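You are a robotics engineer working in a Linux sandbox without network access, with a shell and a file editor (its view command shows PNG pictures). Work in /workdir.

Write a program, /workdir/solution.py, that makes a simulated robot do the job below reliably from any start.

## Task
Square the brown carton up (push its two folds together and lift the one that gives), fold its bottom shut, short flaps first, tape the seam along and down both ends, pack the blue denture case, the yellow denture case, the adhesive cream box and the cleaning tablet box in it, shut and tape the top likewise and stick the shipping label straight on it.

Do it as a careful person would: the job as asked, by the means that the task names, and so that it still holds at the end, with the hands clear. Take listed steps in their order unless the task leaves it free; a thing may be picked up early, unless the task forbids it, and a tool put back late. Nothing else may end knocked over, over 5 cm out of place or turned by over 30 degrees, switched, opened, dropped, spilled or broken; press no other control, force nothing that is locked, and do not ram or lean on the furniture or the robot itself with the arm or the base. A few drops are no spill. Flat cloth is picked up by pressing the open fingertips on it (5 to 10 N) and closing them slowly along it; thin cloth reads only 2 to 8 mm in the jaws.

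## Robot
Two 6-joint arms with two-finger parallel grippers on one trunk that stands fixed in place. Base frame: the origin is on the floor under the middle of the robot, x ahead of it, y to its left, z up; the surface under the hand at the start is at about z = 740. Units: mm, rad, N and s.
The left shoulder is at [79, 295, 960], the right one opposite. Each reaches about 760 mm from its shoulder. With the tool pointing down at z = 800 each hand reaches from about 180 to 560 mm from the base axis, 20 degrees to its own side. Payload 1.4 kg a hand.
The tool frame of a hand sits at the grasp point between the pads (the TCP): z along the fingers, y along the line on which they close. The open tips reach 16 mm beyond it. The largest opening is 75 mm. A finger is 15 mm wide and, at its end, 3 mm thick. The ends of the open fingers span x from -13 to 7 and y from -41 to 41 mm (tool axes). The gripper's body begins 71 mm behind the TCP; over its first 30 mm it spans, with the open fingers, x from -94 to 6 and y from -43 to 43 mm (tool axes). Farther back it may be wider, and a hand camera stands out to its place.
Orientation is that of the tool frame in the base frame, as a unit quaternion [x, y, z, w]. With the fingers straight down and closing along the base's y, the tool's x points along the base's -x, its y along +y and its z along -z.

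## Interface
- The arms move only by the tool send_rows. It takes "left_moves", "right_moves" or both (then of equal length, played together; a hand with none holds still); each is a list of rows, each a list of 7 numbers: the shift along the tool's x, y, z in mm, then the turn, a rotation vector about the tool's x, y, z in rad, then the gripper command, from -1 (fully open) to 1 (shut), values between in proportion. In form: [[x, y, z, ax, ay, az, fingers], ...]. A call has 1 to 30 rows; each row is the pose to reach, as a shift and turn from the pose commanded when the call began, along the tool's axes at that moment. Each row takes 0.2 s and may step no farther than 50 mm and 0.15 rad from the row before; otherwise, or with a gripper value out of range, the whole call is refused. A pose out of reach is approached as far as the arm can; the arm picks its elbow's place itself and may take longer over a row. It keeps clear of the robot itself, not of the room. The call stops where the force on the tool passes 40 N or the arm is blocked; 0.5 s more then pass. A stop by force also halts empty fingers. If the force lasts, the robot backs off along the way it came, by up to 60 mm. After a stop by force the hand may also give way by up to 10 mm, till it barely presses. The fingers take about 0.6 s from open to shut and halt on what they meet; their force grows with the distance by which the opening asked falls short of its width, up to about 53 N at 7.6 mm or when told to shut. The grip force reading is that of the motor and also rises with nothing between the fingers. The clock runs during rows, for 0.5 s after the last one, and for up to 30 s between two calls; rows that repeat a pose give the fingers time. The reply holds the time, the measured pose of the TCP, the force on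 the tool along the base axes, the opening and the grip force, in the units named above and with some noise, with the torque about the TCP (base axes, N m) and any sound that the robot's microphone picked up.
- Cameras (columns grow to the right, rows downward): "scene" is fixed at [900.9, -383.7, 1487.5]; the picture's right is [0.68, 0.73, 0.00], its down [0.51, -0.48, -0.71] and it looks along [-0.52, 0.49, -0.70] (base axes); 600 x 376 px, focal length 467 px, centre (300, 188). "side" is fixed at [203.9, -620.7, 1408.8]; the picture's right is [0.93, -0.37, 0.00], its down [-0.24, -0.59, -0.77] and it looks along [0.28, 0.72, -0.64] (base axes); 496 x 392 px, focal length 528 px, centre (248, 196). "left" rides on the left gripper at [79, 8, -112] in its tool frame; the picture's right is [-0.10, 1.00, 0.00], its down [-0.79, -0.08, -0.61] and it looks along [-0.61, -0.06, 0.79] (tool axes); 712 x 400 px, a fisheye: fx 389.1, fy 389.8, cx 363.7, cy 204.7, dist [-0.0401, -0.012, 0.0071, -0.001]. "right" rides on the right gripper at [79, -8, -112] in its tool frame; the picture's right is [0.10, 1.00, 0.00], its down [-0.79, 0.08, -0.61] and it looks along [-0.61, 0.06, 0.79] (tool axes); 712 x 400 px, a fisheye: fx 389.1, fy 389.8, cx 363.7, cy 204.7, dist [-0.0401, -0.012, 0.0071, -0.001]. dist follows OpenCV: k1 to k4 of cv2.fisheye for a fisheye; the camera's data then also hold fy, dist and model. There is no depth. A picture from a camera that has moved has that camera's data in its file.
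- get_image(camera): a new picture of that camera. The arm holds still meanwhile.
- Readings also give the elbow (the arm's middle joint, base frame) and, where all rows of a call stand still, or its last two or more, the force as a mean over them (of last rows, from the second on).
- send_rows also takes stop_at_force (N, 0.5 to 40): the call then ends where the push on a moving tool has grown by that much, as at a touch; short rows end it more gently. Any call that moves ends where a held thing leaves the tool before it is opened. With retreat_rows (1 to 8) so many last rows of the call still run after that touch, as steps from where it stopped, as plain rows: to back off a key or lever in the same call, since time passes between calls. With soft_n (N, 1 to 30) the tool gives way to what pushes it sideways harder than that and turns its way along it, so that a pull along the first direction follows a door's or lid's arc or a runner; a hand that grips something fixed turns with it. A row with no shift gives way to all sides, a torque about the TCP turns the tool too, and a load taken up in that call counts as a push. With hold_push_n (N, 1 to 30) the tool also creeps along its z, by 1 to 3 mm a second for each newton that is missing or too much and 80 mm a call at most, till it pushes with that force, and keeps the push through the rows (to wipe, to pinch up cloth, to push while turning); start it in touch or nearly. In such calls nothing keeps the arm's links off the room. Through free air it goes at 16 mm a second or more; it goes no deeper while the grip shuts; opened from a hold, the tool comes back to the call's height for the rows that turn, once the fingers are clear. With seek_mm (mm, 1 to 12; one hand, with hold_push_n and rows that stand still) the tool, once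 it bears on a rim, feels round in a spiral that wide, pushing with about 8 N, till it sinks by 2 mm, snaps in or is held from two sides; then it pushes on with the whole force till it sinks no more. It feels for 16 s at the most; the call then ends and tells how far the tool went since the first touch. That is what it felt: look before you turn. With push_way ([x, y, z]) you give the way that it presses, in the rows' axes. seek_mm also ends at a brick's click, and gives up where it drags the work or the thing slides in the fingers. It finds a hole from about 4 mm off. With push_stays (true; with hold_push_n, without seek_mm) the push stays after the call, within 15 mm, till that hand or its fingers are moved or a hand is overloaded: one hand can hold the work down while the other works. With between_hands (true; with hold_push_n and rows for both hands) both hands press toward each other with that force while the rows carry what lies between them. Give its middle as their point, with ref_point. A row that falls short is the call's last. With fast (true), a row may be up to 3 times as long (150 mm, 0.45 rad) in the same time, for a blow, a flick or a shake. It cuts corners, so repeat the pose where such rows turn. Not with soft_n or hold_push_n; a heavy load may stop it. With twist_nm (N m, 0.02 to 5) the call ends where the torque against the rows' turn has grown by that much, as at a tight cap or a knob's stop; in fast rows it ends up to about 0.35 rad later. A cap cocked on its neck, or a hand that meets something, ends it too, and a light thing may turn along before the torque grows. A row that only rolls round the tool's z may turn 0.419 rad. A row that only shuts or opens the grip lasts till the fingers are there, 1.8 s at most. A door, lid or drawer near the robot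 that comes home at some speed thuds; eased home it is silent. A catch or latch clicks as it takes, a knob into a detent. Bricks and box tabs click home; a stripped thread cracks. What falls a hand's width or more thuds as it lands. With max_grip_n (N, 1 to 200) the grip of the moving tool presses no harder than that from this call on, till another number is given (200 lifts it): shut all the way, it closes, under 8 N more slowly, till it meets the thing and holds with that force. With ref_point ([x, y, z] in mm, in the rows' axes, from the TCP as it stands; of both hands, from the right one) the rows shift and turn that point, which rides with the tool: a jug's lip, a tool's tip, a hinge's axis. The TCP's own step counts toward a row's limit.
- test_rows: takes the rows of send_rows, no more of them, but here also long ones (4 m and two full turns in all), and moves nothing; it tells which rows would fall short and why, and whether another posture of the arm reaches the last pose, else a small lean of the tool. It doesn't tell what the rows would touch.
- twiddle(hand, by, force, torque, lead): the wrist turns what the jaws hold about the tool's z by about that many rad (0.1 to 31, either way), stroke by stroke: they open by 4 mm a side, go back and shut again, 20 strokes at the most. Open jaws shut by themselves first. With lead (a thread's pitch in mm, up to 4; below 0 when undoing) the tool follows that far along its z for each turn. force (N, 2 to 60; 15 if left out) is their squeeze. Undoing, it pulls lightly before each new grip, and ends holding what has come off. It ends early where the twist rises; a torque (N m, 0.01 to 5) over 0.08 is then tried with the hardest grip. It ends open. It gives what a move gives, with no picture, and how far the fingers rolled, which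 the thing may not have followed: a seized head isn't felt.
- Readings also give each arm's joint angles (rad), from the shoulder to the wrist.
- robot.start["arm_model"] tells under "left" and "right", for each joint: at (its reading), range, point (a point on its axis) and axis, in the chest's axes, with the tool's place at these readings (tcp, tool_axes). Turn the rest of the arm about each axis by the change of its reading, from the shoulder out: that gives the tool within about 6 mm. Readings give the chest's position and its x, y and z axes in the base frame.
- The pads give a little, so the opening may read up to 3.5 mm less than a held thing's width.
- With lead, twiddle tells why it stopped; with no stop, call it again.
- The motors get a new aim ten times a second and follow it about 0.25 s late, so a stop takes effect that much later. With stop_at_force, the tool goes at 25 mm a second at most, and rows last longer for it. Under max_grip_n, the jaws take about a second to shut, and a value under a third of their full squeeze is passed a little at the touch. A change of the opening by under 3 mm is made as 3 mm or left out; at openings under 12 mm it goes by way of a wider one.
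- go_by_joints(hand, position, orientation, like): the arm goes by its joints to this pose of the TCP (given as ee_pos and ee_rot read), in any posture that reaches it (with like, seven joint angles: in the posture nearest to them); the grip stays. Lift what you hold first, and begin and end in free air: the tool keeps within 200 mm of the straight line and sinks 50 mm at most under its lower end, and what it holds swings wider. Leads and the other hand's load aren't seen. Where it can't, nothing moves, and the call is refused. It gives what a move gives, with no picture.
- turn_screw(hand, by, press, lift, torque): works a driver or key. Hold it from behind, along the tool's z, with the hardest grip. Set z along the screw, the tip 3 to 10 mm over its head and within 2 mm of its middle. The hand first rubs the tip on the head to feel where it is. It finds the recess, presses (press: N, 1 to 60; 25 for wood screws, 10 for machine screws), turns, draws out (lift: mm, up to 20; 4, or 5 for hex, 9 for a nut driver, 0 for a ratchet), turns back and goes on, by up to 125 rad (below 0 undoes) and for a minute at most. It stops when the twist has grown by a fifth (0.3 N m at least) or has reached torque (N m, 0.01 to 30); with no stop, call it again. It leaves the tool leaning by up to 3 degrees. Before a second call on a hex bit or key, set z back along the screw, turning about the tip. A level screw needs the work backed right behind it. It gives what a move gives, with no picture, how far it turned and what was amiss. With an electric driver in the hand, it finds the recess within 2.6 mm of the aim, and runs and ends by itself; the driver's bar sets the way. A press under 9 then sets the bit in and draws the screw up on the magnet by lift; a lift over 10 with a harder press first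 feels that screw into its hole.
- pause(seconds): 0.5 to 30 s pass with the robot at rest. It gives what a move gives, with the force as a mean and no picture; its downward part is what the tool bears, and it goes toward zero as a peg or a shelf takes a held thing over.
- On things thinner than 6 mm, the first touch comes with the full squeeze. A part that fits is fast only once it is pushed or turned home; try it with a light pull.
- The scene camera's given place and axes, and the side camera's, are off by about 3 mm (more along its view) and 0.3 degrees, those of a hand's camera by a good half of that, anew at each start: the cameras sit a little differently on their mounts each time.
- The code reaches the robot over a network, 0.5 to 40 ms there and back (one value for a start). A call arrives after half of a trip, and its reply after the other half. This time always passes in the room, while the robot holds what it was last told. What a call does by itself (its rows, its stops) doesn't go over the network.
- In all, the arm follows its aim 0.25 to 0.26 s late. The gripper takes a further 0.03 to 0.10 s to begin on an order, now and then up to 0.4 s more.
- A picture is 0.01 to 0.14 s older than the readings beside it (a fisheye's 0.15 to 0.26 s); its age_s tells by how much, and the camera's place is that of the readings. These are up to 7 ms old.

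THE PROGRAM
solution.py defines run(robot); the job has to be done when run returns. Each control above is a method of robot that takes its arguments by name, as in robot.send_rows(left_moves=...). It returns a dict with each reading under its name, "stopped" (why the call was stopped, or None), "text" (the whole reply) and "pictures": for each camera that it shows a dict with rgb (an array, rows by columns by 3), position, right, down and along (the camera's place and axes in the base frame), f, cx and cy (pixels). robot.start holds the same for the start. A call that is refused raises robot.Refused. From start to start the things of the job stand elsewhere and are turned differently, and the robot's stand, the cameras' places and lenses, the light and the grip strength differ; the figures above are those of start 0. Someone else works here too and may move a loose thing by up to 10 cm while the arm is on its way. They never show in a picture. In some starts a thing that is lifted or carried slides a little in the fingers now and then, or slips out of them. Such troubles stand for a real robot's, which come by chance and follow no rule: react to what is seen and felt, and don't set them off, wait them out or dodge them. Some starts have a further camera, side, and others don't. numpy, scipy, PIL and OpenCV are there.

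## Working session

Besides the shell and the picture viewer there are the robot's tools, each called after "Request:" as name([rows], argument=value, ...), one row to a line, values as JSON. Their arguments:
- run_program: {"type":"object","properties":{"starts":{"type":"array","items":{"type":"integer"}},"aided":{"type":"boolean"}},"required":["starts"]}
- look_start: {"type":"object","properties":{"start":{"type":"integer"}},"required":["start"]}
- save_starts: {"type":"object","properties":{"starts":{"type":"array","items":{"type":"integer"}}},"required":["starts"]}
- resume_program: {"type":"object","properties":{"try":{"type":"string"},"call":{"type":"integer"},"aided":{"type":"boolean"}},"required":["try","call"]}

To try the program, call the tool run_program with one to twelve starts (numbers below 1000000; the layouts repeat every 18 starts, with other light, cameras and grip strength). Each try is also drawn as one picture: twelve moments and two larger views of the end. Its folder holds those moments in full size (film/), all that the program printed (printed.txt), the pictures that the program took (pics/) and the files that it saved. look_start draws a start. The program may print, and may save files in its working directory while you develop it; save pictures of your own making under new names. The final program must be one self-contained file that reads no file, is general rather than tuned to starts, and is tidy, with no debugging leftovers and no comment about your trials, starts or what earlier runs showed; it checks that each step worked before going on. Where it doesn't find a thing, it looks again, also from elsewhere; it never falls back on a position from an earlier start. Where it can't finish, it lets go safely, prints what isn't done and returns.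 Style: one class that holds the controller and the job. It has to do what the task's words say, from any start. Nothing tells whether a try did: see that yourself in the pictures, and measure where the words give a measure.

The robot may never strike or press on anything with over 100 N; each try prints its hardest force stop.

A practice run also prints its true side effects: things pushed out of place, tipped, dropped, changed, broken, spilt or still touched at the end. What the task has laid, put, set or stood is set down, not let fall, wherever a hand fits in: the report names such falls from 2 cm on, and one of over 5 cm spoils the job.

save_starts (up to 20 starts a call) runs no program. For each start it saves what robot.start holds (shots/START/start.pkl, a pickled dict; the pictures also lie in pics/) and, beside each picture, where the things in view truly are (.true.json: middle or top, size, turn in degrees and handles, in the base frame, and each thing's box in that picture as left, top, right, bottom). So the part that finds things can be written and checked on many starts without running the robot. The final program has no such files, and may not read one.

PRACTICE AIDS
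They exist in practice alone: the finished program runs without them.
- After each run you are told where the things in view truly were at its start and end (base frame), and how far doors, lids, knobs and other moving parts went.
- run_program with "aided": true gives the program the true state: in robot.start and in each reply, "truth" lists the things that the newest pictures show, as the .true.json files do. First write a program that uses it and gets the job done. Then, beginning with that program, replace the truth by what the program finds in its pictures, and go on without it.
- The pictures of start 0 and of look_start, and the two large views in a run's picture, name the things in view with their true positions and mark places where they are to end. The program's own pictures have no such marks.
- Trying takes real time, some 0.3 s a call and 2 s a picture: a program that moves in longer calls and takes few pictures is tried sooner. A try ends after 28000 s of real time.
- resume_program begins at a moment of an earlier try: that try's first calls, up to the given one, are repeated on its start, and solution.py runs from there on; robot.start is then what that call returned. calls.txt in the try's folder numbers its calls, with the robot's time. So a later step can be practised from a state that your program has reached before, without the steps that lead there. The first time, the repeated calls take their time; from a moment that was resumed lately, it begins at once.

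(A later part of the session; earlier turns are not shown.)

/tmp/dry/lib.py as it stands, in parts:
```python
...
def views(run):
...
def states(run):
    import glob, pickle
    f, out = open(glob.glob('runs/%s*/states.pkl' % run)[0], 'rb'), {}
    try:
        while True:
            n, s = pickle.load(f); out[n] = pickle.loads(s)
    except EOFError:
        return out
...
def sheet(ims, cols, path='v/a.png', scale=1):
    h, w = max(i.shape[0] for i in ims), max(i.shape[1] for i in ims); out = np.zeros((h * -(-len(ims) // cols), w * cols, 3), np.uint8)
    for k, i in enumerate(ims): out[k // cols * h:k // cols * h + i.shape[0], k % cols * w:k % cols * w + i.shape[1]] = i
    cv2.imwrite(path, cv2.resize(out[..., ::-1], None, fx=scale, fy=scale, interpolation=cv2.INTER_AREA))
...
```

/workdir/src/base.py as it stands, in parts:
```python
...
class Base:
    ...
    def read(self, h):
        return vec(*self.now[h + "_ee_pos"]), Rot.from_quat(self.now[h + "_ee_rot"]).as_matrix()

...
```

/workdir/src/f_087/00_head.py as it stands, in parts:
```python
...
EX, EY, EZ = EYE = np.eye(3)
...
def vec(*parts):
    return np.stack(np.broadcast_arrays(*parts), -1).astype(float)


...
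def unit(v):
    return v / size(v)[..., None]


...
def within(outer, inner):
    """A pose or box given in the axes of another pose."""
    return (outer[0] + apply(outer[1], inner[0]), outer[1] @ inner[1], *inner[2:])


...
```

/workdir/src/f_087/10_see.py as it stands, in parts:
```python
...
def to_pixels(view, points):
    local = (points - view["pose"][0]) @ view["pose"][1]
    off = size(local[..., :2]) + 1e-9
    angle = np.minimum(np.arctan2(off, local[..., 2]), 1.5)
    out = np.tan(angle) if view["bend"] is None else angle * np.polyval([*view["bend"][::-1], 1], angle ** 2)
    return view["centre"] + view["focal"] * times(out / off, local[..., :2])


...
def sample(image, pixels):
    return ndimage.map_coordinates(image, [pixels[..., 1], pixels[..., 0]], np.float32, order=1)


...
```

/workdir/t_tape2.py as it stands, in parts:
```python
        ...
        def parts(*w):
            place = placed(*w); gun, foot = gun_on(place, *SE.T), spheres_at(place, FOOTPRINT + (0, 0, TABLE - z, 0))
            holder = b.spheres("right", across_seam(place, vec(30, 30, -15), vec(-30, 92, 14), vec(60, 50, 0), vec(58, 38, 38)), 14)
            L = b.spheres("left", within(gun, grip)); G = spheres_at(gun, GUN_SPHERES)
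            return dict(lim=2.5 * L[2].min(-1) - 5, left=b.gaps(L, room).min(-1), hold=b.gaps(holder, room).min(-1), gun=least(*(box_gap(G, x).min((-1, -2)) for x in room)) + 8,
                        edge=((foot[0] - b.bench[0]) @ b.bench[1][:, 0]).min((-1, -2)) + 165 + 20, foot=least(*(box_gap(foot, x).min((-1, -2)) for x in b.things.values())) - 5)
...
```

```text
truly, at the start (base frame, mm): blue denture case middle [545.0, 272.0, 758.0], turned -75.0 degrees; brown carton inside top [306.0, 206.0, 813.0], turned -76.0 degrees; yellow denture case middle [557.0, 115.0, 758.0], turned -71.0 degrees; adhesive cream box middle [379.0, -65.0, 752.0], turned 47.0 degrees; cleaning tablet box middle [660.0, -66.0, 757.0], turned 113.0 degrees; shipping label middle [522.0, -109.0, 815.0], turned -85.0 degrees; brown carton left wall middle [340.0, 241.0, 748.0], turned to 2.0 degrees (shut 90.0, open 0.0); brown carton left bottom flap middle [263.0, 221.0, 748.0], turned to 0.0 degrees (shut 90.0, open 0.0); brown carton front bottom flap middle [265.0, 196.0, 742.0], turned to 0.0 degrees (shut 90.0, open 0.0); brown carton left top flap middle [418.0, 260.0, 748.0], turned to 0.0 degrees (shut 90.0, open 0.0); brown carton front top flap middle [428.0, 237.0, 742.0], turned to 0.0 degrees (shut 90.0, open 0.0); brown carton back wall middle [381.0, 81.0, 751.0], turned to 178.0 degrees (shut 90.0, open 0.0); brown carton back bottom flap middle [299.0, 60.0, 751.0], turned to 0.0 degrees (shut 90.0, open 0.0); red tape gun middle [420.0, 433.0, 769.0], turned 4.0 degrees; brown carton back top flap middle [462.0, 101.0, 751.0], turned to 0.0 degrees (shut 90.0, open 0.0); brown carton right wall middle [387.0, 56.0, 744.0], turned to 2.0 degrees (shut 90.0, open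 0.0)
truly, at the end (base frame, mm): brown carton middle [301.0, 165.0, 790.0], turned 35.0 degrees; blue denture case middle [377.0, 160.0, 766.0], turned 118.0 degrees; adhesive cream box middle [370.0, -78.0, 752.0], turned 49.0 degrees; cleaning tablet box middle [435.0, -142.0, 780.0], turned -177.0 degrees; shipping label middle [520.0, -109.0, 815.0], turned -84.0 degrees; label feeder middle [546.0, -107.0, 777.0], turned -84.0 degrees; brown carton back wall middle [384.0, 47.0, 790.0], turned to 90.2 degrees (shut 90.0, open 0.0); brown carton back top flap middle [389.0, 39.0, 873.0], turned to -14.8 degrees (shut 90.0, open 0.0); brown carton left wall middle [263.0, 50.0, 790.0], turned to 89.8 degrees (shut 90.0, open 0.0); brown carton left top flap middle [264.0, 51.0, 870.0], turned to 1.1 degrees (shut 90.0, open 0.0); brown carton right bottom flap middle [393.0, 141.0, 746.0], turned to 89.8 degrees (shut 90.0, open 0.0); brown carton right wall middle [422.0, 161.0, 790.0], turned to 89.8 degrees (shut 90.0, open 0.0); brown carton right top flap middle [422.0, 161.0, 870.0], turned to 0.1 degrees (shut 90.0, open 0.0); brown carton front top flap middle [296.0, 172.0, 873.0], turned to -14.7 degrees (shut 90.0, open 0.0)
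truly, parts that move: brown carton left wall turns from 90 (shut) to 0 (open) degrees: 2 at the start, 2 to 135 on the way, 89.8 at the end; brown carton left bottom flap turns from 90 (shut) to 0 (open) degrees: 0 at the start, -0.2 to 123.4 on the way, 89.8 at the end; brown carton front bottom flap turns from 90 (shut) to 0 (open) degrees: 0 at the start, -41.1 to 90.3 on the way, 90.1 at the end; brown carton left top flap turns from 90 (shut) to 0 (open) degrees: 0 at the start, 0 to 1.2 on the way, 1.1 at the end; brown carton front top flap turns from 90 (shut) to 0 (open) degrees: 0 at the start, -41 to 3.2 on the way, -14.7 at the end; brown carton back wall turns from 90 (shut) to 0 (open) degrees: 178 at the start, 45 to 178 on the way, 90.2 at the end; brown carton back bottom flap turns from 90 (shut) to 0 (open) degrees: 0 at the start, -40 to 89.9 on the way, 89.8 at the end; brown carton back top flap turns from 90 (shut) to 0 (open) degrees: 0 at the start, -39.9 to 19.3 on the way, -14.8 at the end
Traceback (most recent call last):
  File "solution.py", line 2040, in run
    b.work()
    ~~~~~~^^
  File "solution.py", line 2022, in work
    if trouble := self.achieve(step):
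                  ~~~~~~~~~~~~^^^^^^
  File "solution.py", line 2008, in achieve
    return step()
  File "solution.py", line 1900, in pack
    self.carry(name, demands[name].pop())
    ~~~~~~~~~~^^^^^^^^^^^^^^^^^^^^^^^^^^^
  File "solution.py", line 1876, in carry
    self.move(12, **{hand: row(setting, slice(2, None))})
    ~~~~~~~~~^^^^^^^^^^^^^^^^^^^^^^^^^^^^^^^^^^^^^^^^^^^^
  File "solution.py", line 703, in move
    return self.send(self.spaced(paths, step))
                     ~~~~~~~~~~~^^^^^^^^^^^^^
  File "solution.py", line 699, in spaced
    leg, share = np.repeat(np.arange(count), steps), np.concatenate([np.arange(1, n + 1) / n for n in steps])
                                                     ~~~~~~~~~~~~~~^^^^^^^^^^^^^^^^^^^^^^^^^^^^^^^^^^^^^^^^^^
ValueError: need at least one array to concatenate

start 40: the program ran to its end; ended at 1609 s after 1138 calls; force stops 0; side effects: none; picture: runs/087_start40/film.png
truly, at the start (base frame, mm): blue denture case middle [664.0, 164.0, 758.0], turned -92.0 degrees; brown carton inside top [444.0, 134.0, 813.0], turned -96.0 degrees; yellow denture case middle [639.0, -38.0, 758.0], turned 8.0 degrees; adhesive cream box middle [388.0, -142.0, 752.0], turned 152.0 degrees; cleaning tablet box middle [672.0, -154.0, 757.0], turned 167.0 degrees; shipping label middle [536.0, -253.0, 815.0], turned -99.0 degrees; brown carton left bottom flap middle [409.0, 163.0, 748.0], turned to 0.0 degrees (shut 90.0, open 0.0); brown carton front bottom flap middle [403.0, 138.0, 742.0], turned to 0.0 degrees (shut 90.0, open 0.0); brown carton left wall middle [488.0, 155.0, 748.0], turned to 2.0 degrees (shut 90.0, open 0.0); brown carton back bottom flap middle [389.0, -1.0, 751.0], turned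 to 0.0 degrees (shut 90.0, open 0.0); brown carton left top flap middle [568.0, 147.0, 748.0], turned to 0.0 degrees (shut 90.0, open 0.0); brown carton right bottom flap middle [391.0, -26.0, 744.0], turned to -0.0 degrees (shut 90.0, open 0.0); brown carton back wall middle [473.0, -9.0, 751.0], turned to 178.0 degrees (shut 90.0, open 0.0); brown carton front top flap middle [570.0, 122.0, 742.0], turned to 0.0 degrees (shut 90.0, open 0.0); red tape gun middle [564.0, 312.0, 769.0], turned -3.0 degrees; brown carton right wall middle [470.0, -34.0, 744.0], turned to 2.0 degrees (shut 90.0, open 0.0)
truly, at the end (base frame, mm): brown carton middle [416.0, 100.0, 790.0], turned 22.0 degrees; shipping label middle [434.0, 28.0, 840.0], turned -69.0 degrees; brown carton front top flap middle [429.0, 67.0, 838.0], turned to 90.2 degrees (shut 90.0, open 0.0); brown carton right top flap middle [500.0, 57.0, 834.0], turned to 89.9 degrees (shut 90.0, open 0.0); brown carton back top flap middle [457.0, 0.0, 838.0], turned to 90.2 degrees (shut 90.0, open 0.0); brown carton left top flap middle [386.0, 11.0, 834.0], turned to 89.9 degrees (shut 90.0, open 0.0); brown carton right wall middle [533.0, 70.0, 790.0], turned to 89.8 degrees (shut 90.0, open 0.0); red tape gun middle [567.0, 312.0, 769.0], turned -3.0 degrees; brown carton back wall middle [470.0, -33.0, 790.0], turned to 90.2 degrees (shut 90.0, open 0.0); brown carton left wall middle [353.0, -2.0, 790.0], turned to 89.8 degrees (shut 90.0, open 0.0); door lever middle [161.0, 495.0, 1021.0], turned to -0.0 degrees (shut 0.0, open 40.0); carton leaflet middle [833.0, 108.0, 873.0], turned -91.0 degrees; label feeder middle [562.0, -257.0, 777.0], turned -99.0 degrees
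truly, parts that move: brown carton left bottom flap turns from 90 (shut) to 0 (open) degrees: 0 at the start, 0 to 126.4 on the way, 89.7 at the end; brown carton front bottom flap turns from 90 (shut) to 0 (open) degrees: 0 at the start, -40.8 to 90.3 on the way, 90 at the end; brown carton left wall turns from 90 (shut) to 0 (open) degrees: 2 at the start, 2 to 135 on the way, 89.8 at the end; brown carton back bottom flap turns from 90 (shut) to 0 (open) degrees: 0 at the start, -39.9 to 90 on the way, 90 at the end; brown carton left top flap turns from 90 (shut) to 0 (open) degrees: 0 at the start, 0 to 125.7 on the way, 89.9 at the end; brown carton right bottom flap turns from 90 (shut) to 0 (open) degrees: -0 at the start, -0 to 122.6 on the way, 89.7 at the end; brown carton back wall turns from 90 (shut) to 0 (open) degrees: 178 at the start, 45 to 178 on the way, 90.2 at the end; brown carton front top flap turns from 90 (shut) to 0 (open) degrees: 0 at the start, -41.3 to 90.3 on the way, 90.2 at the end

start 43: the program crashed; ended at 1051 s after 717 calls; force stops 0; side effects: pk label feed is still touched; picture: runs/087_start43/film.png
truly, at the start (base frame, mm): blue denture case middle [660.0, 177.0, 758.0], turned 103.0 degrees; brown carton inside top [397.0, 88.0, 813.0], turned -77.0 degrees; yellow denture case middle [657.0, -69.0, 758.0], turned -80.0 degrees; adhesive cream box middle [512.0, -220.0, 752.0], turned -176.0 degrees; cleaning tablet box middle [394.0, -278.0, 757.0], turned -178.0 degrees; shipping label middle [666.0, -229.0, 815.0], turned -113.0 degrees; brown carton left bottom flap middle [355.0, 103.0, 748.0], turned to 0.0 degrees (shut 90.0, open 0.0); brown carton front bottom flap middle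 [357.0, 78.0, 742.0], turned to 0.0 degrees (shut 90.0, open 0.0); brown carton left wall middle [432.0, 122.0, 748.0], turned to 2.0 degrees (shut 90.0, open 0.0); brown carton back bottom flap middle [388.0, -58.0, 751.0], turned to 0.0 degrees (shut 90.0, open 0.0); brown carton left top flap middle [510.0, 140.0, 748.0], turned to 0.0 degrees (shut 90.0, open 0.0); brown carton front top flap middle [520.0, 116.0, 742.0], turned to 0.0 degrees (shut 90.0, open 0.0); brown carton back wall middle [470.0, -39.0, 751.0], turned to 178.0 degrees (shut 90.0, open 0.0); brown carton back top flap middle [552.0, -20.0, 751.0], turned to 0.0 degrees (shut 90.0, open 0.0); red tape gun middle [519.0, 323.0, 769.0], turned 3.0 degrees; door lever middle [148.0, 471.0, 1021.0], turned to -0.0 degrees (shut 0.0, open 40.0)
truly, at the end (base frame, mm): brown carton middle [404.0, 7.0, 790.0], turned 27.0 degrees; blue denture case middle [484.0, -24.0, 765.0], turned 113.0 degrees; yellow denture case middle [719.0, -45.0, 758.0], turned -87.0 degrees; adhesive cream box middle [512.0, -220.0, 752.0], turned -176.0 degrees; cleaning tablet box middle [391.0, -36.0, 764.0], turned -153.0 degrees; shipping label middle [756.0, -138.0, 773.0], turned 169.0 degrees; label feeder middle [690.0, -239.0, 777.0], turned -113.0 degrees; brown carton right top flap middle [523.0, -13.0, 870.0], turned to 0.0 degrees (shut 90.0, open 0.0); brown carton front top flap middle [400.0, 15.0, 872.0], turned to -15.3 degrees (shut 90.0, open 0.0); brown carton right wall middle [523.0, -13.0, 790.0], turned to 89.8 degrees (shut 90.0, open 0.0); brown carton back top flap middle [474.0, -129.0, 872.0], turned to -15.2 degrees (shut 90.0, open 0.0); brown carton back wall middle [470.0, -121.0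, 790.0], turned to 90.2 degrees (shut 90.0, open 0.0); brown carton right bottom flap middle [491.0, -29.0, 746.0], turned to 89.8 degrees (shut 90.0, open 0.0); brown carton back bottom flap middle [454.0, -89.0, 742.0], turned to 90.0 degrees (shut 90.0, open 0.0); carton leaflet middle [838.0, 111.0, 873.0], turned -88.0 degrees; red tape gun middle [388.0, 269.0, 769.0], turned -63.0 degrees
truly, parts that move: brown carton left bottom flap turns from 90 (shut) to 0 (open) degrees: 0 at the start, 0 to 124.8 on the way, 89.8 at the end; brown carton front bottom flap turns from 90 (shut) to 0 (open) degrees: 0 at the start, -41.1 to 90.3 on the way, 90.1 at the end; brown carton left wall turns from 90 (shut) to 0 (open) degrees: 2 at the start, 2 to 135 on the way, 89.8 at the end; brown carton back bottom flap turns from 90 (shut) to 0 (open) degrees: 0 at the start, -40.2 to 90.1 on the way, 90 at the end; brown carton left top flap turns from 90 (shut) to 0 (open) degrees: 0 at the start, 0 to 1.3 on the way, 1.2 at the end; brown carton front top flap turns from 90 (shut) to 0 (open) degrees: 0 at the start, -40.8 to 3.5 on the way, -15.3 at the end; brown carton back wall turns from 90 (shut) to 0 (open) degrees: 178 at the start, 45 to 178 on the way, 90.2 at the end; brown carton back top flap turns from 90 (shut) to 0 (open) degrees: 0 at the start, -40.4 to 11.7 on the way, -15.2 at the end
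Traceback (most recent call last):
  File "solution.py", line 2040, in run
    b.work()
    ~~~~~~^^
  File "solution.py", line 2022, in work
    if trouble := self.achieve(step):
                  ~~~~~~~~~~~~^^^^^^
  File "solution.py", line 2008, in achieve
    return step()
  File "solution.py", line 1900, in pack
    self.carry(name, demands[name].pop())
    ~~~~~~~~~~^^^^^^^^^^^^^^^^^^^^^^^^^^^
  File "solution.py", line 1858, in carry
    hand, taking, setting, laid, packing = self.approach(name, lambda: self.plan_box(name, needed))
                                           ~~~~~~~~~~~~~^^^^^^^^^^^^^^^^^^^^^^^^^^^^^^^^^^^^^^^^^^^
  File "solution.py", line 1211, in approach
    before, (hand, opening, path, *rest) = self.at[name], plan()
                                                          ~~~~^^
  File "solution.py", line 1858, in <lambda>
    hand, taking, setting, laid, packing = self.approach(name, lambda: self.plan_box(name, needed))
                                                                       ~~~~~~~~~~~~~^^^^^^^^^^^^^^
  File "solution.py", line 1847, in plan_box
    *plan, score = self.plan_packing(name)
                   ~~~~~~~~~~~~~~~~~^^^^^^
  File "solution.py", line 1832, in plan_packing
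    return self.plan_carry(name, laying, [(-27, 27), (-10, 10), (-play, play), (-50, 50), (-30, 30)], self.room(name, "carton") + walls(carton), 6)
           ~~~~~~~~~~~~~~~^^^^^^^^^^^^^^^^^^^^^^^^^^^^^^^^^^^^^^^^^^^^^^^^^^^^^^^^^^^^^^^^^^^^^^^^^^^^^^^^^^^^^^^^^^^^^^^^^^^^^^^^^^^^^^^^^^^^^^^^^
  File "solution.py", line 1821, in plan_carry
    return max(plans, key=lambda plan: plan[-1])
ValueError: max() iterable argument is empty

start 45: the program crashed; ended at 1358 s after 820 calls; force stops 0; side effects: pk lower on the floor; pk carton front top is still touched; pk lower was dropped, not set down; picture: runs/087_start45/film.png
truly, at the start (base frame, mm): blue denture case middle [650.0, 214.0, 758.0], turned 112.0 degrees; brown carton inside top [440.0, 152.0, 813.0], turned -89.0 degrees; yellow denture case middle [664.0, 67.0, 758.0], turned -92.0 degrees; adhesive cream box middle [473.0, -258.0, 752.0], turned 24.0 degrees; cleaning tablet box middle [667.0, -18.0, 757.0], turned -179.0 degrees; shipping label middle [604.0, -194.0, 815.0], turned -89.0 degrees; brown carton left bottom flap middle [402.0, 177.0, 748.0], turned to 0.0 degrees (shut 90.0, open 0.0); brown carton front bottom flap middle [398.0, 151.0, 742.0], turned to 0.0 degrees (shut 90.0, open 0.0); brown carton back bottom flap middle [401.0, 12.0, 751.0], turned to 0.0 degrees (shut 90.0, open 0.0); brown carton left wall middle [481.0, 178.0, 748.0], turned to 2.0 degrees (shut 90.0, open 0.0); brown carton right bottom flap middle [405.0, -13.0, 744.0], turned to -0.0 degrees (shut 90.0, open 0.0); brown carton back wall middle [485.0, 13.0, 751.0], turned to 178.0 degrees (shut 90.0, open 0.0); brown carton right wall middle [485.0, -12.0, 744.0], turned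 to 2.0 degrees (shut 90.0, open 0.0); brown carton left top flap middle [561.0, 180.0, 748.0], turned to 0.0 degrees (shut 90.0, open 0.0); brown carton front top flap middle [566.0, 155.0, 742.0], turned to 0.0 degrees (shut 90.0, open 0.0); brown carton back top flap middle [569.0, 15.0, 751.0], turned to 0.0 degrees (shut 90.0, open 0.0)
truly, at the end (base frame, mm): brown carton middle [208.0, -74.0, 765.0], turned 97.0 degrees; blue denture case middle [248.0, -3.0, 749.0], turned -173.0 degrees; brown carton inside top [287.0, -65.0, 740.0], turned 97.0 degrees; adhesive cream box middle [473.0, -258.0, 752.0], turned 24.0 degrees; cleaning tablet box middle [242.0, -101.0, 747.0], turned -81.0 degrees; shipping label middle [604.0, -194.0, 815.0], turned -89.0 degrees; brown carton left top flap middle [271.0, -161.0, 862.0], turned to 1.3 degrees (shut 90.0, open 0.0); brown carton right top flap middle [248.0, 31.0, 857.0], turned to -1.2 degrees (shut 90.0, open 0.0); brown carton front top flap middle [180.0, -76.0, 844.0], turned to -14.9 degrees (shut 90.0, open 0.0); brown carton left wall middle [289.0, -161.0, 784.0], turned to 89.7 degrees (shut 90.0, open 0.0); brown carton back top flap middle [346.0, -54.0, 879.0], turned to -30.5 degrees (shut 90.0, open 0.0); brown carton right wall middle [266.0, 31.0, 779.0], turned to 89.7 degrees (shut 90.0, open 0.0); brown carton left bottom flap middle [294.0, -126.0, 740.0], turned to 89.6 degrees (shut 90.0, open 0.0); brown carton back wall middle [347.0, -56.0, 798.0], turned to 90.3 degrees (shut 90.0, open 0.0); brown carton front bottom flap middle [253.0, -70.0, 726.0], turned to 89.4 degrees (shut 90.0, open 0.0); brown carton back bottom flap middle [323.0, -60.0, 742.0], turned to 89.3 degrees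 (shut 90.0, open 0.0)
truly, parts that move: brown carton left bottom flap turns from 90 (shut) to 0 (open) degrees: 0 at the start, 0 to 125.3 on the way, 89.6 at the end; brown carton front bottom flap turns from 90 (shut) to 0 (open) degrees: 0 at the start, -40.9 to 90.3 on the way, 89.4 at the end; brown carton back bottom flap turns from 90 (shut) to 0 (open) degrees: 0 at the start, -39.8 to 89.7 on the way, 89.3 at the end; brown carton left wall turns from 90 (shut) to 0 (open) degrees: 2 at the start, 2 to 135 on the way, 89.7 at the end; brown carton right bottom flap turns from 90 (shut) to 0 (open) degrees: -0 at the start, -0 to 125 on the way, 89.6 at the end; brown carton back wall turns from 90 (shut) to 0 (open) degrees: 178 at the start, 45 to 178 on the way, 90.3 at the end; brown carton right wall turns from 90 (shut) to 0 (open) degrees: 2 at the start, 2 to 135 on the way, 89.7 at the end; brown carton left top flap turns from 90 (shut) to 0 (open) degrees: 0 at the start, 0 to 1.4 on the way, 1.3 at the end
Traceback (most recent call last):
  File "solution.py", line 2040, in run
    b.work()
    ~~~~~~^^
  File "solution.py", line 2022, in work
    if trouble := self.achieve(step):
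                  ~~~~~~~~~~~~^^^^^^
  File "solution.py", line 2008, in achieve
    return step()
  File "solution.py", line 1900, in pack
    self.carry(name, demands[name].pop())
    ~~~~~~~~~~^^^^^^^^^^^^^^^^^^^^^^^^^^^
  File "solution.py", line 1858, in carry
    hand, taking, setting, laid, packing = self.approach(name, lambda: self.plan_box(name, needed))
                                           ~~~~~~~~~~~~~^^^^^^^^^^^^^^^^^^^^^^^^^^^^^^^^^^^^^^^^^^^
  File "solution.py", line 1211, in approach
    before, (hand, opening, path, *rest) = self.at[name], plan()
                                                          ~~~~^^
  File "solution.py", line 1858, in <lambda>
    hand, taking, setting, laid, packing = self.approach(name, lambda: self.plan_box(name, needed))
                                                                       ~~~~~~~~~~~~~^^^^^^^^^^^^^^
  File "solution.py", line 1847, in plan_box
    *plan, score = self.plan_packing(name)
                   ~~~~~~~~~~~~~~~~~^^^^^^
  File "solution.py", line 1832, in plan_packing
    return self.plan_carry(name, laying, [(-27, 27), (-10, 10), (-play, play), (-50, 50), (-30, 30)], self.room(name, "carton") + walls(carton), 6)
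           ~~~~~~~~~~~~~~~^^^^^^^^^^^^^^^^^^^^^^^^^^^^^^^^^^^^^^^^^^^^^^^^^^^^^^^^^^^^^^^^^^^^^^^^^^^^^^^^^^^^^^^^^^^^^^^^^^^^^^^^^^^^^^^^^^^^^^^^^
  File "solution.py", line 1801, in plan_carry
    box, room, plans = self.things[name][0], self.room(name), []
                       ~~~~~~~~~~~~~~~~~^^^
IndexError: list index out of range

start 46: the program ran to its end; ended at 1448 s after 1027 calls; force stops 0; side effects: none; picture: runs/087_start46/film.png
truly, at the start (base frame, mm): blue denture case middle [578.0, 234.0, 758.0], turned 177.0 degrees; brown carton inside top [367.0, 99.0, 813.0], turned -88.0 degrees; yellow denture case middle [598.0, 107.0, 758.0], turned -109.0 degrees; adhesive cream box middle [437.0, -239.0, 752.0], turned -120.0 degrees; cleaning tablet box middle [575.0, -43.0, 757.0], turned -79.0 degrees; shipping label middle [558.0, -181.0, 815.0], turned -111.0 degrees; brown carton left bottom flap middle [328.0, 123.0, 748.0], turned to 0.0 degrees (shut 90.0, open 0.0); brown carton left wall middle [408.0, 125.0, 748.0], turned to 2.0 degrees (shut 90.0, open 0.0); brown carton back bottom flap middle [331.0, -43.0, 751.0], turned to 0.0 degrees (shut 90.0, open 0.0); brown carton right bottom flap middle [335.0, -67.0, 744.0], turned to -0.0 degrees (shut 90.0, open 0.0); brown carton front bottom flap middle [325.0, 97.0, 742.0], turned to 0.0 degrees (shut 90.0, open 0.0); brown carton back wall middle [414.0, -39.0, 751.0], turned to 178.0 degrees (shut 90.0, open 0.0); brown carton right wall middle [415.0, -65.0, 744.0], turned to 2.0 degrees (shut 90.0, open 0.0); brown carton left top flap middle [488.0, 128.0, 748.0], turned to 0.0 degrees (shut 90.0, open 0.0); brown carton front top flap middle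 [493.0, 103.0, 742.0], turned to 0.0 degrees (shut 90.0, open 0.0); red tape gun middle [468.0, 367.0, 769.0], turned 14.0 degrees
truly, at the end (base frame, mm): brown carton middle [389.0, 86.0, 790.0], turned 18.0 degrees; shipping label middle [423.0, 16.0, 840.0], turned -74.0 degrees; brown carton front top flap middle [400.0, 52.0, 838.0], turned to 90.3 degrees (shut 90.0, open 0.0); red tape gun middle [471.0, 367.0, 769.0], turned 13.0 degrees; brown carton right top flap middle [470.0, 37.0, 834.0], turned to 89.9 degrees (shut 90.0, open 0.0); brown carton left top flap middle [354.0, -1.0, 834.0], turned to 89.9 degrees (shut 90.0, open 0.0); brown carton right wall middle [504.0, 48.0, 790.0], turned to 89.7 degrees (shut 90.0, open 0.0); brown carton back top flap middle [423.0, -16.0, 838.0], turned to 89.9 degrees (shut 90.0, open 0.0); brown carton left wall middle [320.0, -13.0, 790.0], turned to 89.7 degrees (shut 90.0, open 0.0); brown carton back wall middle [434.0, -50.0, 790.0], turned to 90.3 degrees (shut 90.0, open 0.0); door lever middle [58.0, 484.0, 1021.0], turned to -0.0 degrees (shut 0.0, open 40.0); carton leaflet middle [775.0, 127.0, 873.0], turned -84.0 degrees
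truly, parts that move: brown carton left bottom flap turns from 90 (shut) to 0 (open) degrees: 0 at the start, 0 to 123.6 on the way, 89.8 at the end; brown carton left wall turns from 90 (shut) to 0 (open) degrees: 2 at the start, 2 to 135 on the way, 89.7 at the end; brown carton back bottom flap turns from 90 (shut) to 0 (open) degrees: 0 at the start, -40.7 to 90 on the way, 90 at the end; brown carton right bottom flap turns from 90 (shut) to 0 (open) degrees: -0 at the start, -0 to 126.4 on the way, 89.7 at the end; brown carton front bottom flap turns from 90 (shut) to 0 (open) degrees: 0 at the start, -41.1 to 90.4 on the way, 90.2 at the end; brown carton back wall turns from 90 (shut) to 0 (open) degrees: 178 at the start, 45 to 178 on the way, 90.3 at the end; brown carton right wall turns from 90 (shut) to 0 (open) degrees: 2 at the start, 2 to 135 on the way, 89.7 at the end; brown carton left top flap turns from 90 (shut) to 0 (open) degrees: 0 at the start, 0 to 121.7 on the way, 89.9 at the end

start 49: the program ran to its end; ended at 1449 s after 948 calls; force stops 0; side effects: pk carton back is still touched; pk carton back top is still touched; pk carton right top is still touched; picture: runs/087_start49/film.png
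truly, at the start (base frame, mm): blue denture case middle [607.0, 268.0, 758.0], turned -48.0 degrees; brown carton inside top [363.0, 169.0, 813.0], turned -82.0 degrees; yellow denture case middle [635.0, 147.0, 758.0], turned -91.0 degrees; adhesive cream box middle [548.0, -145.0, 752.0], turned 93.0 degrees; cleaning tablet box middle [643.0, 51.0, 757.0], turned 2.0 degrees; shipping label middle [632.0, -140.0, 815.0], turned -106.0 degrees; brown carton left bottom flap middle [322.0, 189.0, 748.0], turned to 0.0 degrees (shut 90.0, open 0.0); brown carton front bottom flap middle [322.0, 164.0, 742.0], turned to 0.0 degrees (shut 90.0, open 0.0); brown carton left wall middle [401.0, 200.0, 748.0], turned to 2.0 degrees (shut 90.0, open 0.0); brown carton left top flap middle [480.0, 211.0, 748.0], turned to 0.0 degrees (shut 90.0, open 0.0); brown carton front top flap middle [488.0, 186.0, 742.0], turned to 0.0 degrees (shut 90.0, open 0.0); brown carton back bottom flap middle [340.0, 25.0, 751.0], turned to 0.0 degrees (shut 90.0, open 0.0); brown carton back wall middle [424.0, 36.0, 751.0], turned to 178.0 degrees (shut 90.0, open 0.0); brown carton right bottom flap middle [348.0, 1.0, 744.0], turned to -0.0 degrees (shut 90.0, open 0.0); brown carton right wall middle [427.0, 11.0, 744.0], turned to 2.0 degrees (shut 90.0, open 0.0); brown carton back top flap middle [507.0, 48.0, 751.0], turned to 0.0 degrees (shut 90.0, open 0.0)
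truly, at the end (base frame, mm): brown carton middle [242.0, -179.0, 1005.0], turned 21.0 degrees; blue denture case middle [233.0, -221.0, 926.0], turned -50.0 degrees; brown carton inside top [309.0, -206.0, 964.0], turned 21.0 degrees; yellow denture case middle [294.0, -260.0, 920.0], turned -158.0 degrees; adhesive cream box middle [551.0, -146.0, 752.0], turned 89.0 degrees; cleaning tablet box middle [624.0, 90.0, 757.0], turned 7.0 degrees; shipping label middle [632.0, -140.0, 815.0], turned -106.0 degrees; brown carton right bottom flap middle [346.0, -192.0, 1011.0], turned to 89.6 degrees (shut 90.0, open 0.0); brown carton back bottom flap middle [336.0, -229.0, 952.0], turned to 89.3 degrees (shut 90.0, open 0.0); brown carton back wall middle [331.0, -286.0, 971.0], turned to 90.4 degrees (shut 90.0, open 0.0); brown carton right wall middle [342.0, -212.0, 1065.0], turned to 89.6 degrees (shut 90.0, open 0.0); brown carton front bottom flap middle [290.0, -175.0, 969.0], turned to 89.3 degrees (shut 90.0, open 0.0); brown carton left bottom flap middle [276.0, -218.0, 914.0], turned to 89.6 degrees (shut 90.0, open 0.0); brown carton back top flap middle [295.0, -347.0, 1013.0], turned to -20.7 degrees (shut 90.0, open 0.0); brown carton right top flap middle [302.0, -261.0, 1113.0], turned to -7.3 degrees (shut 90.0, open 0.0); brown carton left wall middle [232.0, -254.0, 911.0], turned to 89.6 degrees (shut 90.0, open 0.0)
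truly, parts that move: brown carton left bottom flap turns from 90 (shut) to 0 (open) degrees: 0 at the start, 0 to 123.6 on the way, 89.6 at the end; brown carton front bottom flap turns from 90 (shut) to 0 (open) degrees: 0 at the start, -41.2 to 90.3 on the way, 89.3 at the end; brown carton left wall turns from 90 (shut) to 0 (open) degrees: 2 at the start, 2 to 135 on the way, 89.6 at the end; brown carton left top flap turns from 90 (shut) to 0 (open) degrees: 0 at the start, 0 to 0.4 on the way, 0.4 at the end; brown carton front top flap turns from 90 (shut) to 0 (open) degrees: 0 at the start, -41 to 2.8 on the way, -15.2 at the end; brown carton back bottom flap turns from 90 (shut) to 0 (open) degrees: 0 at the start, -40.1 to 90.3 on the way, 89.3 at the end; brown carton back wall turns from 90 (shut) to 0 (open) degrees: 178 at the start, 45 to 178 on the way, 90.4 at the end; brown carton right bottom flap turns from 90 (shut) to 0 (open) degrees: -0 at the start, -0 to 123.1 on the way, 89.6 at the end
Not done, as the cleaning tablet box doesn't stay in its place: packing it, shutting and taping its top, sticking the label on

start 53: the program ran to its end; ended at 900 s after 591 calls; force stops 0; side effects: none; picture: runs/087_start53/film.png
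truly, at the start (base frame, mm): blue denture case middle [625.0, 80.0, 758.0], turned -92.0 degrees; brown carton inside top [392.0, 59.0, 813.0], turned -104.0 degrees; yellow denture case middle [598.0, -28.0, 758.0], turned -99.0 degrees; adhesive cream box middle [460.0, -283.0, 752.0], turned 50.0 degrees; cleaning tablet box middle [593.0, -128.0, 757.0], turned -82.0 degrees; shipping label middle [568.0, -305.0, 815.0], turned -94.0 degrees; brown carton left bottom flap middle [362.0, 93.0, 748.0], turned to 0.0 degrees (shut 90.0, open 0.0); brown carton front bottom flap middle [352.0, 69.0, 742.0], turned to 0.0 degrees (shut 90.0, open 0.0); brown carton left wall middle [439.0, 73.0, 748.0], turned to 2.0 degrees (shut 90.0, open 0.0); brown carton back bottom flap middle [318.0, -67.0, 751.0], turned to 0.0 degrees (shut 90.0, open 0.0); brown carton left top flap middle [517.0, 54.0, 748.0], turned to 0.0 degrees (shut 90.0, open 0.0); brown carton right bottom flap middle [316.0, -92.0, 744.0], turned to -0.0 degrees (shut 90.0, open 0.0); red tape gun middle [474.0, 262.0, 769.0], turned 0.0 degrees; brown carton back wall middle [400.0, -87.0, 751.0], turned to 178.0 degrees (shut 90.0, open 0.0); brown carton front top flap middle [515.0, 29.0, 742.0], turned to 0.0 degrees (shut 90.0, open 0.0); brown carton right wall middle [394.0, -111.0, 744.0], turned to 2.0 degrees (shut 90.0, open 0.0)
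truly, at the end (base frame, mm): brown carton middle [414.0, -124.0, 747.0], turned -171.0 degrees; blue denture case middle [625.0, 80.0, 758.0], turned -92.0 degrees; brown carton inside top [408.0, -87.0, 822.0], turned -171.0 degrees; yellow denture case middle [598.0, -28.0, 758.0], turned -99.0 degrees; adhesive cream box middle [460.0, -283.0, 752.0], turned 49.0 degrees; cleaning tablet box middle [593.0, -128.0, 757.0], turned -82.0 degrees; shipping label middle [568.0, -305.0, 815.0], turned -94.0 degrees; brown carton back bottom flap middle [393.0, -54.0, 903.0], turned to -10.5 degrees (shut 90.0, open 0.0); red tape gun middle [477.0, 263.0, 769.0], turned -1.0 degrees; brown carton right bottom flap middle [336.0, -80.0, 825.0], turned to 62.6 degrees (shut 90.0, open 0.0); brown carton back wall middle [407.0, -135.0, 891.0], turned to 93.9 degrees (shut 90.0, open 0.0); brown carton left bottom flap middle [479.0, -41.0, 824.0], turned to 24.7 degrees (shut 90.0, open 0.0); brown carton front bottom flap middle [401.0, -42.0, 746.0], turned to -11.3 degrees (shut 90.0, open 0.0); brown carton right wall middle [315.0, -145.0, 819.0], turned to 86.1 degrees (shut 90.0, open 0.0); brown carton left wall middle [506.0, -114.0, 819.0], turned to 86.1 degrees (shut 90.0, open 0.0); door lever middle [127.0, 467.0, 1021.0], turned to -0.0 degrees (shut 0.0, open 40.0)
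truly, parts that move: brown carton left bottom flap turns from 90 (shut) to 0 (open) degrees: 0 at the start, -0.8 to 64.1 on the way, 24.7 at the end; brown carton front bottom flap turns from 90 (shut) to 0 (open) degrees: 0 at the start, -41.1 to 1.8 on the way, -11.3 at the end; brown carton left wall turns from 90 (shut) to 0 (open) degrees: 2 at the start, 2 to 135 on the way, 86.1 at the end; brown carton back bottom flap turns from 90 (shut) to 0 (open) degrees: 0 at the start, -40.5 to 5 on the way, -10.5 at the end; brown carton left top flap turns from 90 (shut) to 0 (open) degrees: 0 at the start, 0 to 0 on the way, 0 at the end; brown carton right bottom flap turns from 90 (shut) to 0 (open) degrees: -0 at the start, -0 to 113.2 on the way, 62.6 at the end; brown carton back wall turns from 90 (shut) to 0 (open) degrees: 178 at the start, 45 to 178 on the way, 93.9 at the end; brown carton front top flap turns from 90 (shut) to 0 (open) degrees: 0 at the start, -1.8 to 10.2 on the way, 2 at the end
Not done, as the carton isn't found: shutting and taping its bottom, turning it over, packing it, shutting and taping its top, sticking the label on
```

```bash
cd /workdir
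for s in 36 37 38 39 40 43 45 46 49 53; do echo "== $s"; grep -h "TAPED\|TROUBLE\|MOVED\|BLOCKED\|TEXT\|label at" runs/087_start$s/dbg.txt | sed 's/rip[0-9]* //g; s/; the commanded pose is now the measured one//; s/approached as far as the arm can: //' | grep -v "TEXT [0-9]* heard: snap$" | cut -c1-150 | head -13; done
```

```text
== 36
TEXT 158 stopped in row 5 (left hand): the held thing left the tool
STAGE 333 500s TROUBLE the tape gun is out of reach
TAPED rrr / rrr / rrrrrrrr / rr / rS
TEXT 964 heard: snap, rip
TAPED rr / rrr / rrrrrrrr / rr / S, rS
   label at [ 46.7 -34.7  -1.6] q0
   label at [-1.9  3.8  0.7] q94
== 37
TAPED rr / rrr / rrrrrrrr / rr / rS
MOVED 579 blue denture case [-23.  24. -62.] 61 [195, 384]
MOVED 646 cleaning tablet box [-29. -47.   0.] 1 [278, 87]
TEXT 902 heard: rip, snap, rip
TAPED rr / rrr / rrrrrrrr / rr / r, S, rS
   label at [18.3 -8.9 -9.9] q8
   label at [ 6.2 -2.5 -0.2] q92
== 38
TAPED rr / rr / rrrrrrrr / rr / rS
TEXT 856 heard: rip, snap, rip
TEXT 859 heard: snap, rip, snap
TAPED rr / rrr / rrrrrrrr / rr / r, S, rS, r, S
TEXT 892 stopped in row 2 (right hand): the force on the tool passed its limit at 40 N (the readings are from after the stop)
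   label at [-27.4  -0.1 -12. ] q1
   label at [ 7.5 -4.3 -1. ] q94
== 39
MOVED 136 brown carton [  3. -13.   0.] -1 [291, 240]
MOVED 194 adhesive cream box [ -9. -13.   0.] 2 [445, 306]
BLOCKED 225 28.2 3.3
BLOCKED 238 27.7 2.7
BLOCKED 251 25.8
STAGE 252 445s TROUBLE a flap isn't in the jaws
TAPED rr / rr / rrrrrrrr / rr / S
TEXT 637 the left upper arm leant on something, up to 11 N
TEXT 638 the left upper arm leant on something, up to 6 N
TEXT 639 the left upper arm leant on something, up to 9 N
BLOCKED 644 39.2
== 40
TAPED rr / rrr / rrrrrrrr / rr / S
STAGE 550 781s TROUBLE the cleaning tablet box doesn't go down
TEXT 997 heard: snap, rip
TAPED rr / rrr / rrrrrrrr / rr / S, rS
   label at [ 2.  21.7 15.3] q5
   label at [-10.9  -2.2  -1. ] q92
== 43
MOVED 299 red tape gun [ 6. 13.  0.] 15 [296, 488]
STAGE 329 487s TROUBLE the tape gun is out of reach
BLOCKED 467 26.0
TAPED rr / rrr / rrrrrrrr / r / rS
MOVED 488 red tape gun [-9.  3. -9.] 1 [60, 400]
MOVED 685 yellow denture case [15.  6. -2.] -5 [412, 42]
MOVED 704 yellow denture case [34. 19. -1.] -5 [300, 53]
== 45
TAPED rrr / rrr / rrrrrrrr / r / rS
MOVED 590 brown carton [ -7. -36.   1.] 16 [218, 266]
MOVED 593 brown carton [-15.  -1.  -1.] 2 [232, 311]
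MOVED 600 brown carton [  4. -24.   2.] 8 [285, 259]
MOVED 602 brown carton [  9. -28.   4.] 10 [290, 268]
MOVED 603 brown carton [ 8. -8. 13.] 3 [299, 278]
BLOCKED 603 27.4
MOVED 604 brown carton [17. -8. 21.] 2 [292, 286]
MOVED 608 brown carton [-28.   4. -47.] 0 [275, 227]
MOVED 628 brown carton [ 13. -24.   4.] 9 [312, 267]
MOVED 629 brown carton [ 6. -2. 13.] 1 [319, 276]
BLOCKED 629 27.3
MOVED 630 brown carton [ 7.  6. 18.] -3 [310, 282]
== 46
MOVED 92 adhesive cream box [-55.  17.   0.] 3 [477, 112]
TAPED rr / rrr / rrrrrrrr / r / rS
TEXT 887 heard: rip, snap, rip
TAPED rr / rrr / rrrrrrrr / rr / r, S, rS
   label at [22.6  8.6 -3.2] q-1
   label at [10.9 -5.7 -1.7] q93
== 49
TAPED rr / rrr / rrrrrrrr / r / rS
BLOCKED 629 54.1
MOVED 630 brown carton [  14. -126.    5.] 44 [262, 282]
MOVED 635 brown carton [-24.  -2.   0.] -9 [340, 226]
MOVED 654 brown carton [ 8. -7. 10.] 2 [356, 280]
MOVED 655 brown carton [ 7. -2. 13.] 1 [352, 290]
MOVED 660 brown carton [-15.  -1. -29.] 0 [340, 249]
MOVED 680 brown carton [ 6. -2. 13.] 0 [361, 284]
MOVED 681 brown carton [ 8. -3. 12.] 1 [353, 295]
MOVED 686 brown carton [-16.   0. -32.] 1 [343, 255]
MOVED 706 brown carton [ 6. -1. 12.] 1 [365, 285]
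MOVED 707 brown carton [ 6. -1. 11.] 0 [357, 294]
MOVED 712 brown carton [-21.   1. -34.] -1 [343, 252]
== 53
BLOCKED 224 31.8 2.6
BLOCKED 250 32.8 3.3
BLOCKED 284 6.0 27.3
BLOCKED 331 28.9 10.2
BLOCKED 364 2.1 31.4
BLOCKED 416 3.9 26.5
STAGE 462 738s TROUBLE the carton isn't found
STAGE 494 780s TROUBLE the carton isn't found
STAGE 526 822s TROUBLE the carton isn't found
STAGE 558 865s TROUBLE the carton isn't found
```

```bash
cd /workdir && for s in 36 37 38 40 46 43 45 49; do echo "== $s"; grep -B9 "TAPED" runs/087_start$s/dbg.txt | grep -v "seen\|TAPED" | sed 's/ tape.*|l//; s/TEXT//; s/heard: //; s/\. */ /g; s/ e \[.*\] [0-9]* F/F/; s/  */ /g' | tr '\n' ' '; echo; done; ls runs/087_start38/film | head -20
```

```text
== 36
467 [97 2 67 ]F [ 0 0 -1 ] 469 [119 1 64 ]F [0 0 0 ] 470 [122 0 41 ]F [0 0 0 ] 471 [111 1 28 ]F [ 0 0 -1 ] rip472 472 [108 0 39 ]F [-4 0 -1 ] rip474 475 [108 1 17 ]F [-4 0 -2 ] rip476 479 snap 482 [112 0 11 ]F [-4 1 1 ] -- 955 [97 2 67 ]F [0 1 0 ] 957 [122 2 62 ]F [0 0 1 ] 958 [122 -1 41 ]F [0 0 1 ] 959 [113 1 29 ]F [0 1 0 ] rip960 960 [110 1 38 ]F [-5 0 -1 ] rip962 963 [110 -1 14 ]F [-5 0 -3 ]  964 snap, rip  967 snap 970 [113 0 10 ]F [-4 1 1 ] 
== 37
404 [100 -1 69 ]F [0 0 0 ] 406 [121 -2 66 ]F [0 0 1 ] 407 [122 1 41 ]F [0 0 0 ] 408 [113 2 29 ]F [0 0 0 ] rip409 409 [110 2 38 ]F [-5 0 0 ] rip411 412 [110 -1 22 ]F [-4 0 -3 ] rip413 416 snap 419 [115 0 12 ]F [-4 0 0 ] -- 893 [95 -1 66 ]F [-1 -1 0 ] 895 [121 2 63 ]F [-1 0 -1 ] 896 [123 3 42 ]F [-1 -1 0 ] 897 [114 2 27 ]F [-1 -1 -1 ] rip898 898 [112 -1 38 ]F [-5 -1 -1 ] rip900 901 [112 -3 17 ]F [-5 0 -3 ]  902 rip, snap, rip  905 snap 908 [116 -1 12 ]F [-5 1 2 ] 
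== 38
403 [94 -4 69 ]F [0 0 0 ] 405 [120 0 64 ]F [1 0 0 ] 406 [123 0 41 ]F [0 0 0 ] 407 [113 3 32 ]F [0 0 0 ] rip408 408 [110 2 39 ]F [-5 -1 0 ] rip410 411 [110 -1 17 ]F [-4 0 -2 ] rip412 415 snap 418 [114 1 12 ]F [-4 0 0 ] -- 847 [94 -2 68 ]F [ 0 0 -1 ] 849 [124 2 63 ]F [0 0 0 ] 850 [124 1 41 ]F [0 0 0 ] 851 [112 2 29 ]F [-1 0 -1 ] rip852 852 [110 0 39 ]F [-5 0 -1 ] rip854 855 [110 -1 19 ]F [-5 0 -2 ]  856 rip, snap, rip  859 snap, rip, snap 862 [114 0 11 ]F [-4 1 0 ] 
== 40
403 [98 0 68 ]F [ 0 0 -1 ] 405 [121 0 64 ]F [0 0 0 ] 406 [122 -1 39 ]F [0 0 0 ] 407 [111 2 27 ]F [0 0 0 ] rip408 408 [109 2 39 ]F [-5 0 -1 ] rip411 411 [109 0 16 ]F [-5 0 -4 ]  415 snap 418 [114 0 12 ]F [-4 0 0 ] -- 988 [97 -1 70 ]F [0 0 0 ] 990 [121 0 63 ]F [ 0 0 -1 ] 991 [120 2 44 ]F [ 0 0 -1 ] rip992 992 [112 4 30 ]F [ 0 0 -1 ] 993 [110 2 36 ]F [-4 0 0 ] rip996 996 [109 -1 16 ]F [-4 0 -2 ]  997 snap, rip  1000 snap 1003 [114 0 13 ]F [-4 1 0 ] 
== 46
403 [98 -2 66 ]F [ 0 0 -1 ] 405 [123 1 64 ]F [ 0 0 -1 ] 406 [122 0 43 ]F [-1 0 -1 ] rip407 407 [110 2 34 ]F [-1 0 -1 ] 408 [107 1 35 ]F [-4 0 -1 ] 411 [107 1 19 ]F [-5 0 -2 ] rip412 415 snap 418 [112 0 14 ]F [-4 0 -1 ] -- 878 [97 2 71 ]F [0 0 0 ] 880 [120 1 66 ]F [ 0 0 -1 ] 881 [121 0 44 ]F [-1 0 -1 ] 882 [110 3 28 ]F [ 0 0 -1 ] rip883 883 [108 2 41 ]F [-5 0 -1 ] rip885 886 [107 -1 15 ]F [-4 0 -2 ]  887 rip, snap, rip  890 snap 893 [113 -1 13 ]F [-4 0 -1 ] 
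== 43
463 [97 1 67 ]F [ 0 0 -1 ] 465 [117 1 64 ]F [-1 0 -1 ] 466 [119 1 57 ]F [ 0 0 -1 ] BLOCKED 467 26 0 467 [111 1 17 ]F [ 0 0 -1 ] rip468 468 [108 3 21 ]F [-4 0 0 ] 471 [107 -1 20 ]F [-4 0 0 ] rip472 476 snap 478 [111 0 9 ]F [-4 -1 -3 ] 
== 45
404 [95 -6 67 ]F [-1 0 -1 ] 406 [121 -2 63 ]F [-1 0 -1 ] 407 [118 1 40 ]F [0 0 0 ] 408 [115 0 33 ]F [-1 1 0 ] rip409 409 [113 -1 35 ]F [-5 1 0 ] 412 [112 0 24 ]F [-5 1 -2 ] rip413 416 snap 419 [115 -1 12 ]F [-5 -1 -2 ] 
== 49
399 [97 2 69 ]F [ 0 0 -1 ] 401 [121 -1 65 ]F [-1 0 -1 ] 402 [122 0 40 ]F [-1 0 0 ] 403 [113 0 32 ]F [0 1 0 ] rip404 404 [112 0 34 ]F [-5 1 0 ] 407 [111 0 18 ]F [-4 1 -2 ] rip408 411 snap 414 [115 0 11 ]F [-4 0 0 ] 
00_0s.png
01_87s.png
02_149s.png
03_283s.png
04_459s.png
05_579s.png
06_692s.png
07_827s.png
08_968s.png
09_1178s.png
10_1247s.png
11_1330s.png
```

View /workdir/runs/087_start38/film.png

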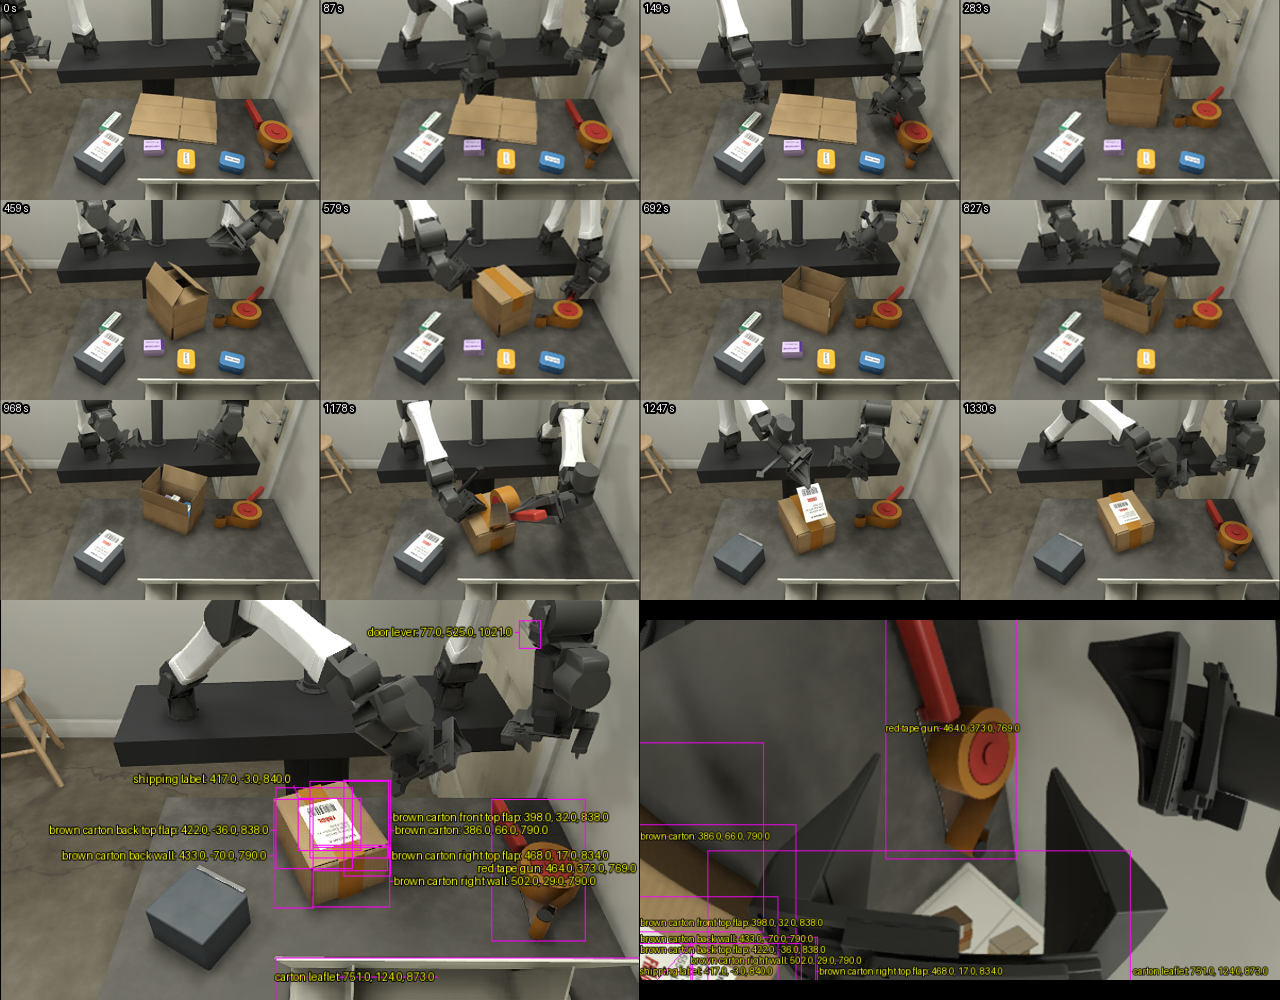

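```bash
cd /workdir && cat > t_tp.py <<'E'
"""Unwrapped views of the taped faces: t_tp.py run:call ..."""
from lib import *
import glob
ims=[]
for arg in sys.argv[1:]:
    run,k=arg.split(':'); V=views(run); St=states(run); L=open(glob.glob('runs/%s/dbg.txt'%run)[0]).read().split('\n')
    i=[i for i,l in enumerate(L) if 'TAPED' in l][int(k)]; c=int([l for l in L[i:] if 'seen' in l and 'carton' in l][0].split()[1])
    car=St[c+1]['at']['carton']; W=[v for v in V if c-4<v['call']<=c]; parts=[]
    a,b=np.mgrid[-80:80:0.8,-55:55:0.8]; a2,b2=np.mgrid[-80:80:0.8,-102:102:0.8]
    for P,n in ((vec(-98.5,-a,b),-EX),(vec(b2,-a2,50),EZ),(vec(98.5,-a,-b),EX)):
        P=within(car,(P,EYE))[0]; v=max(W,key=lambda v: unit(v['pose'][0]-P.mean((0,1)))@car[1]@n*sample(v['clear'],to_pixels(v,P)).mean())
        px=np.float32(to_pixels(v,P)); im=cv2.remap(v['rgb'],px[...,0],px[...,1],cv2.INTER_CUBIC); parts.append(np.uint8((im*(150/np.median(im[...,1]))).clip(0,255)))
    ims.append(np.hstack(parts)); cv2.putText(ims[-1],arg[-4:],(150,20),0,0.6,(255,255,255))
sheet(ims,3)
E
python3 t_tp.py 087_start43:0 087_start45:0 087_start38:0 087_start38:1 087_start37:1 087_start36:1
```

```text
(no output)
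```

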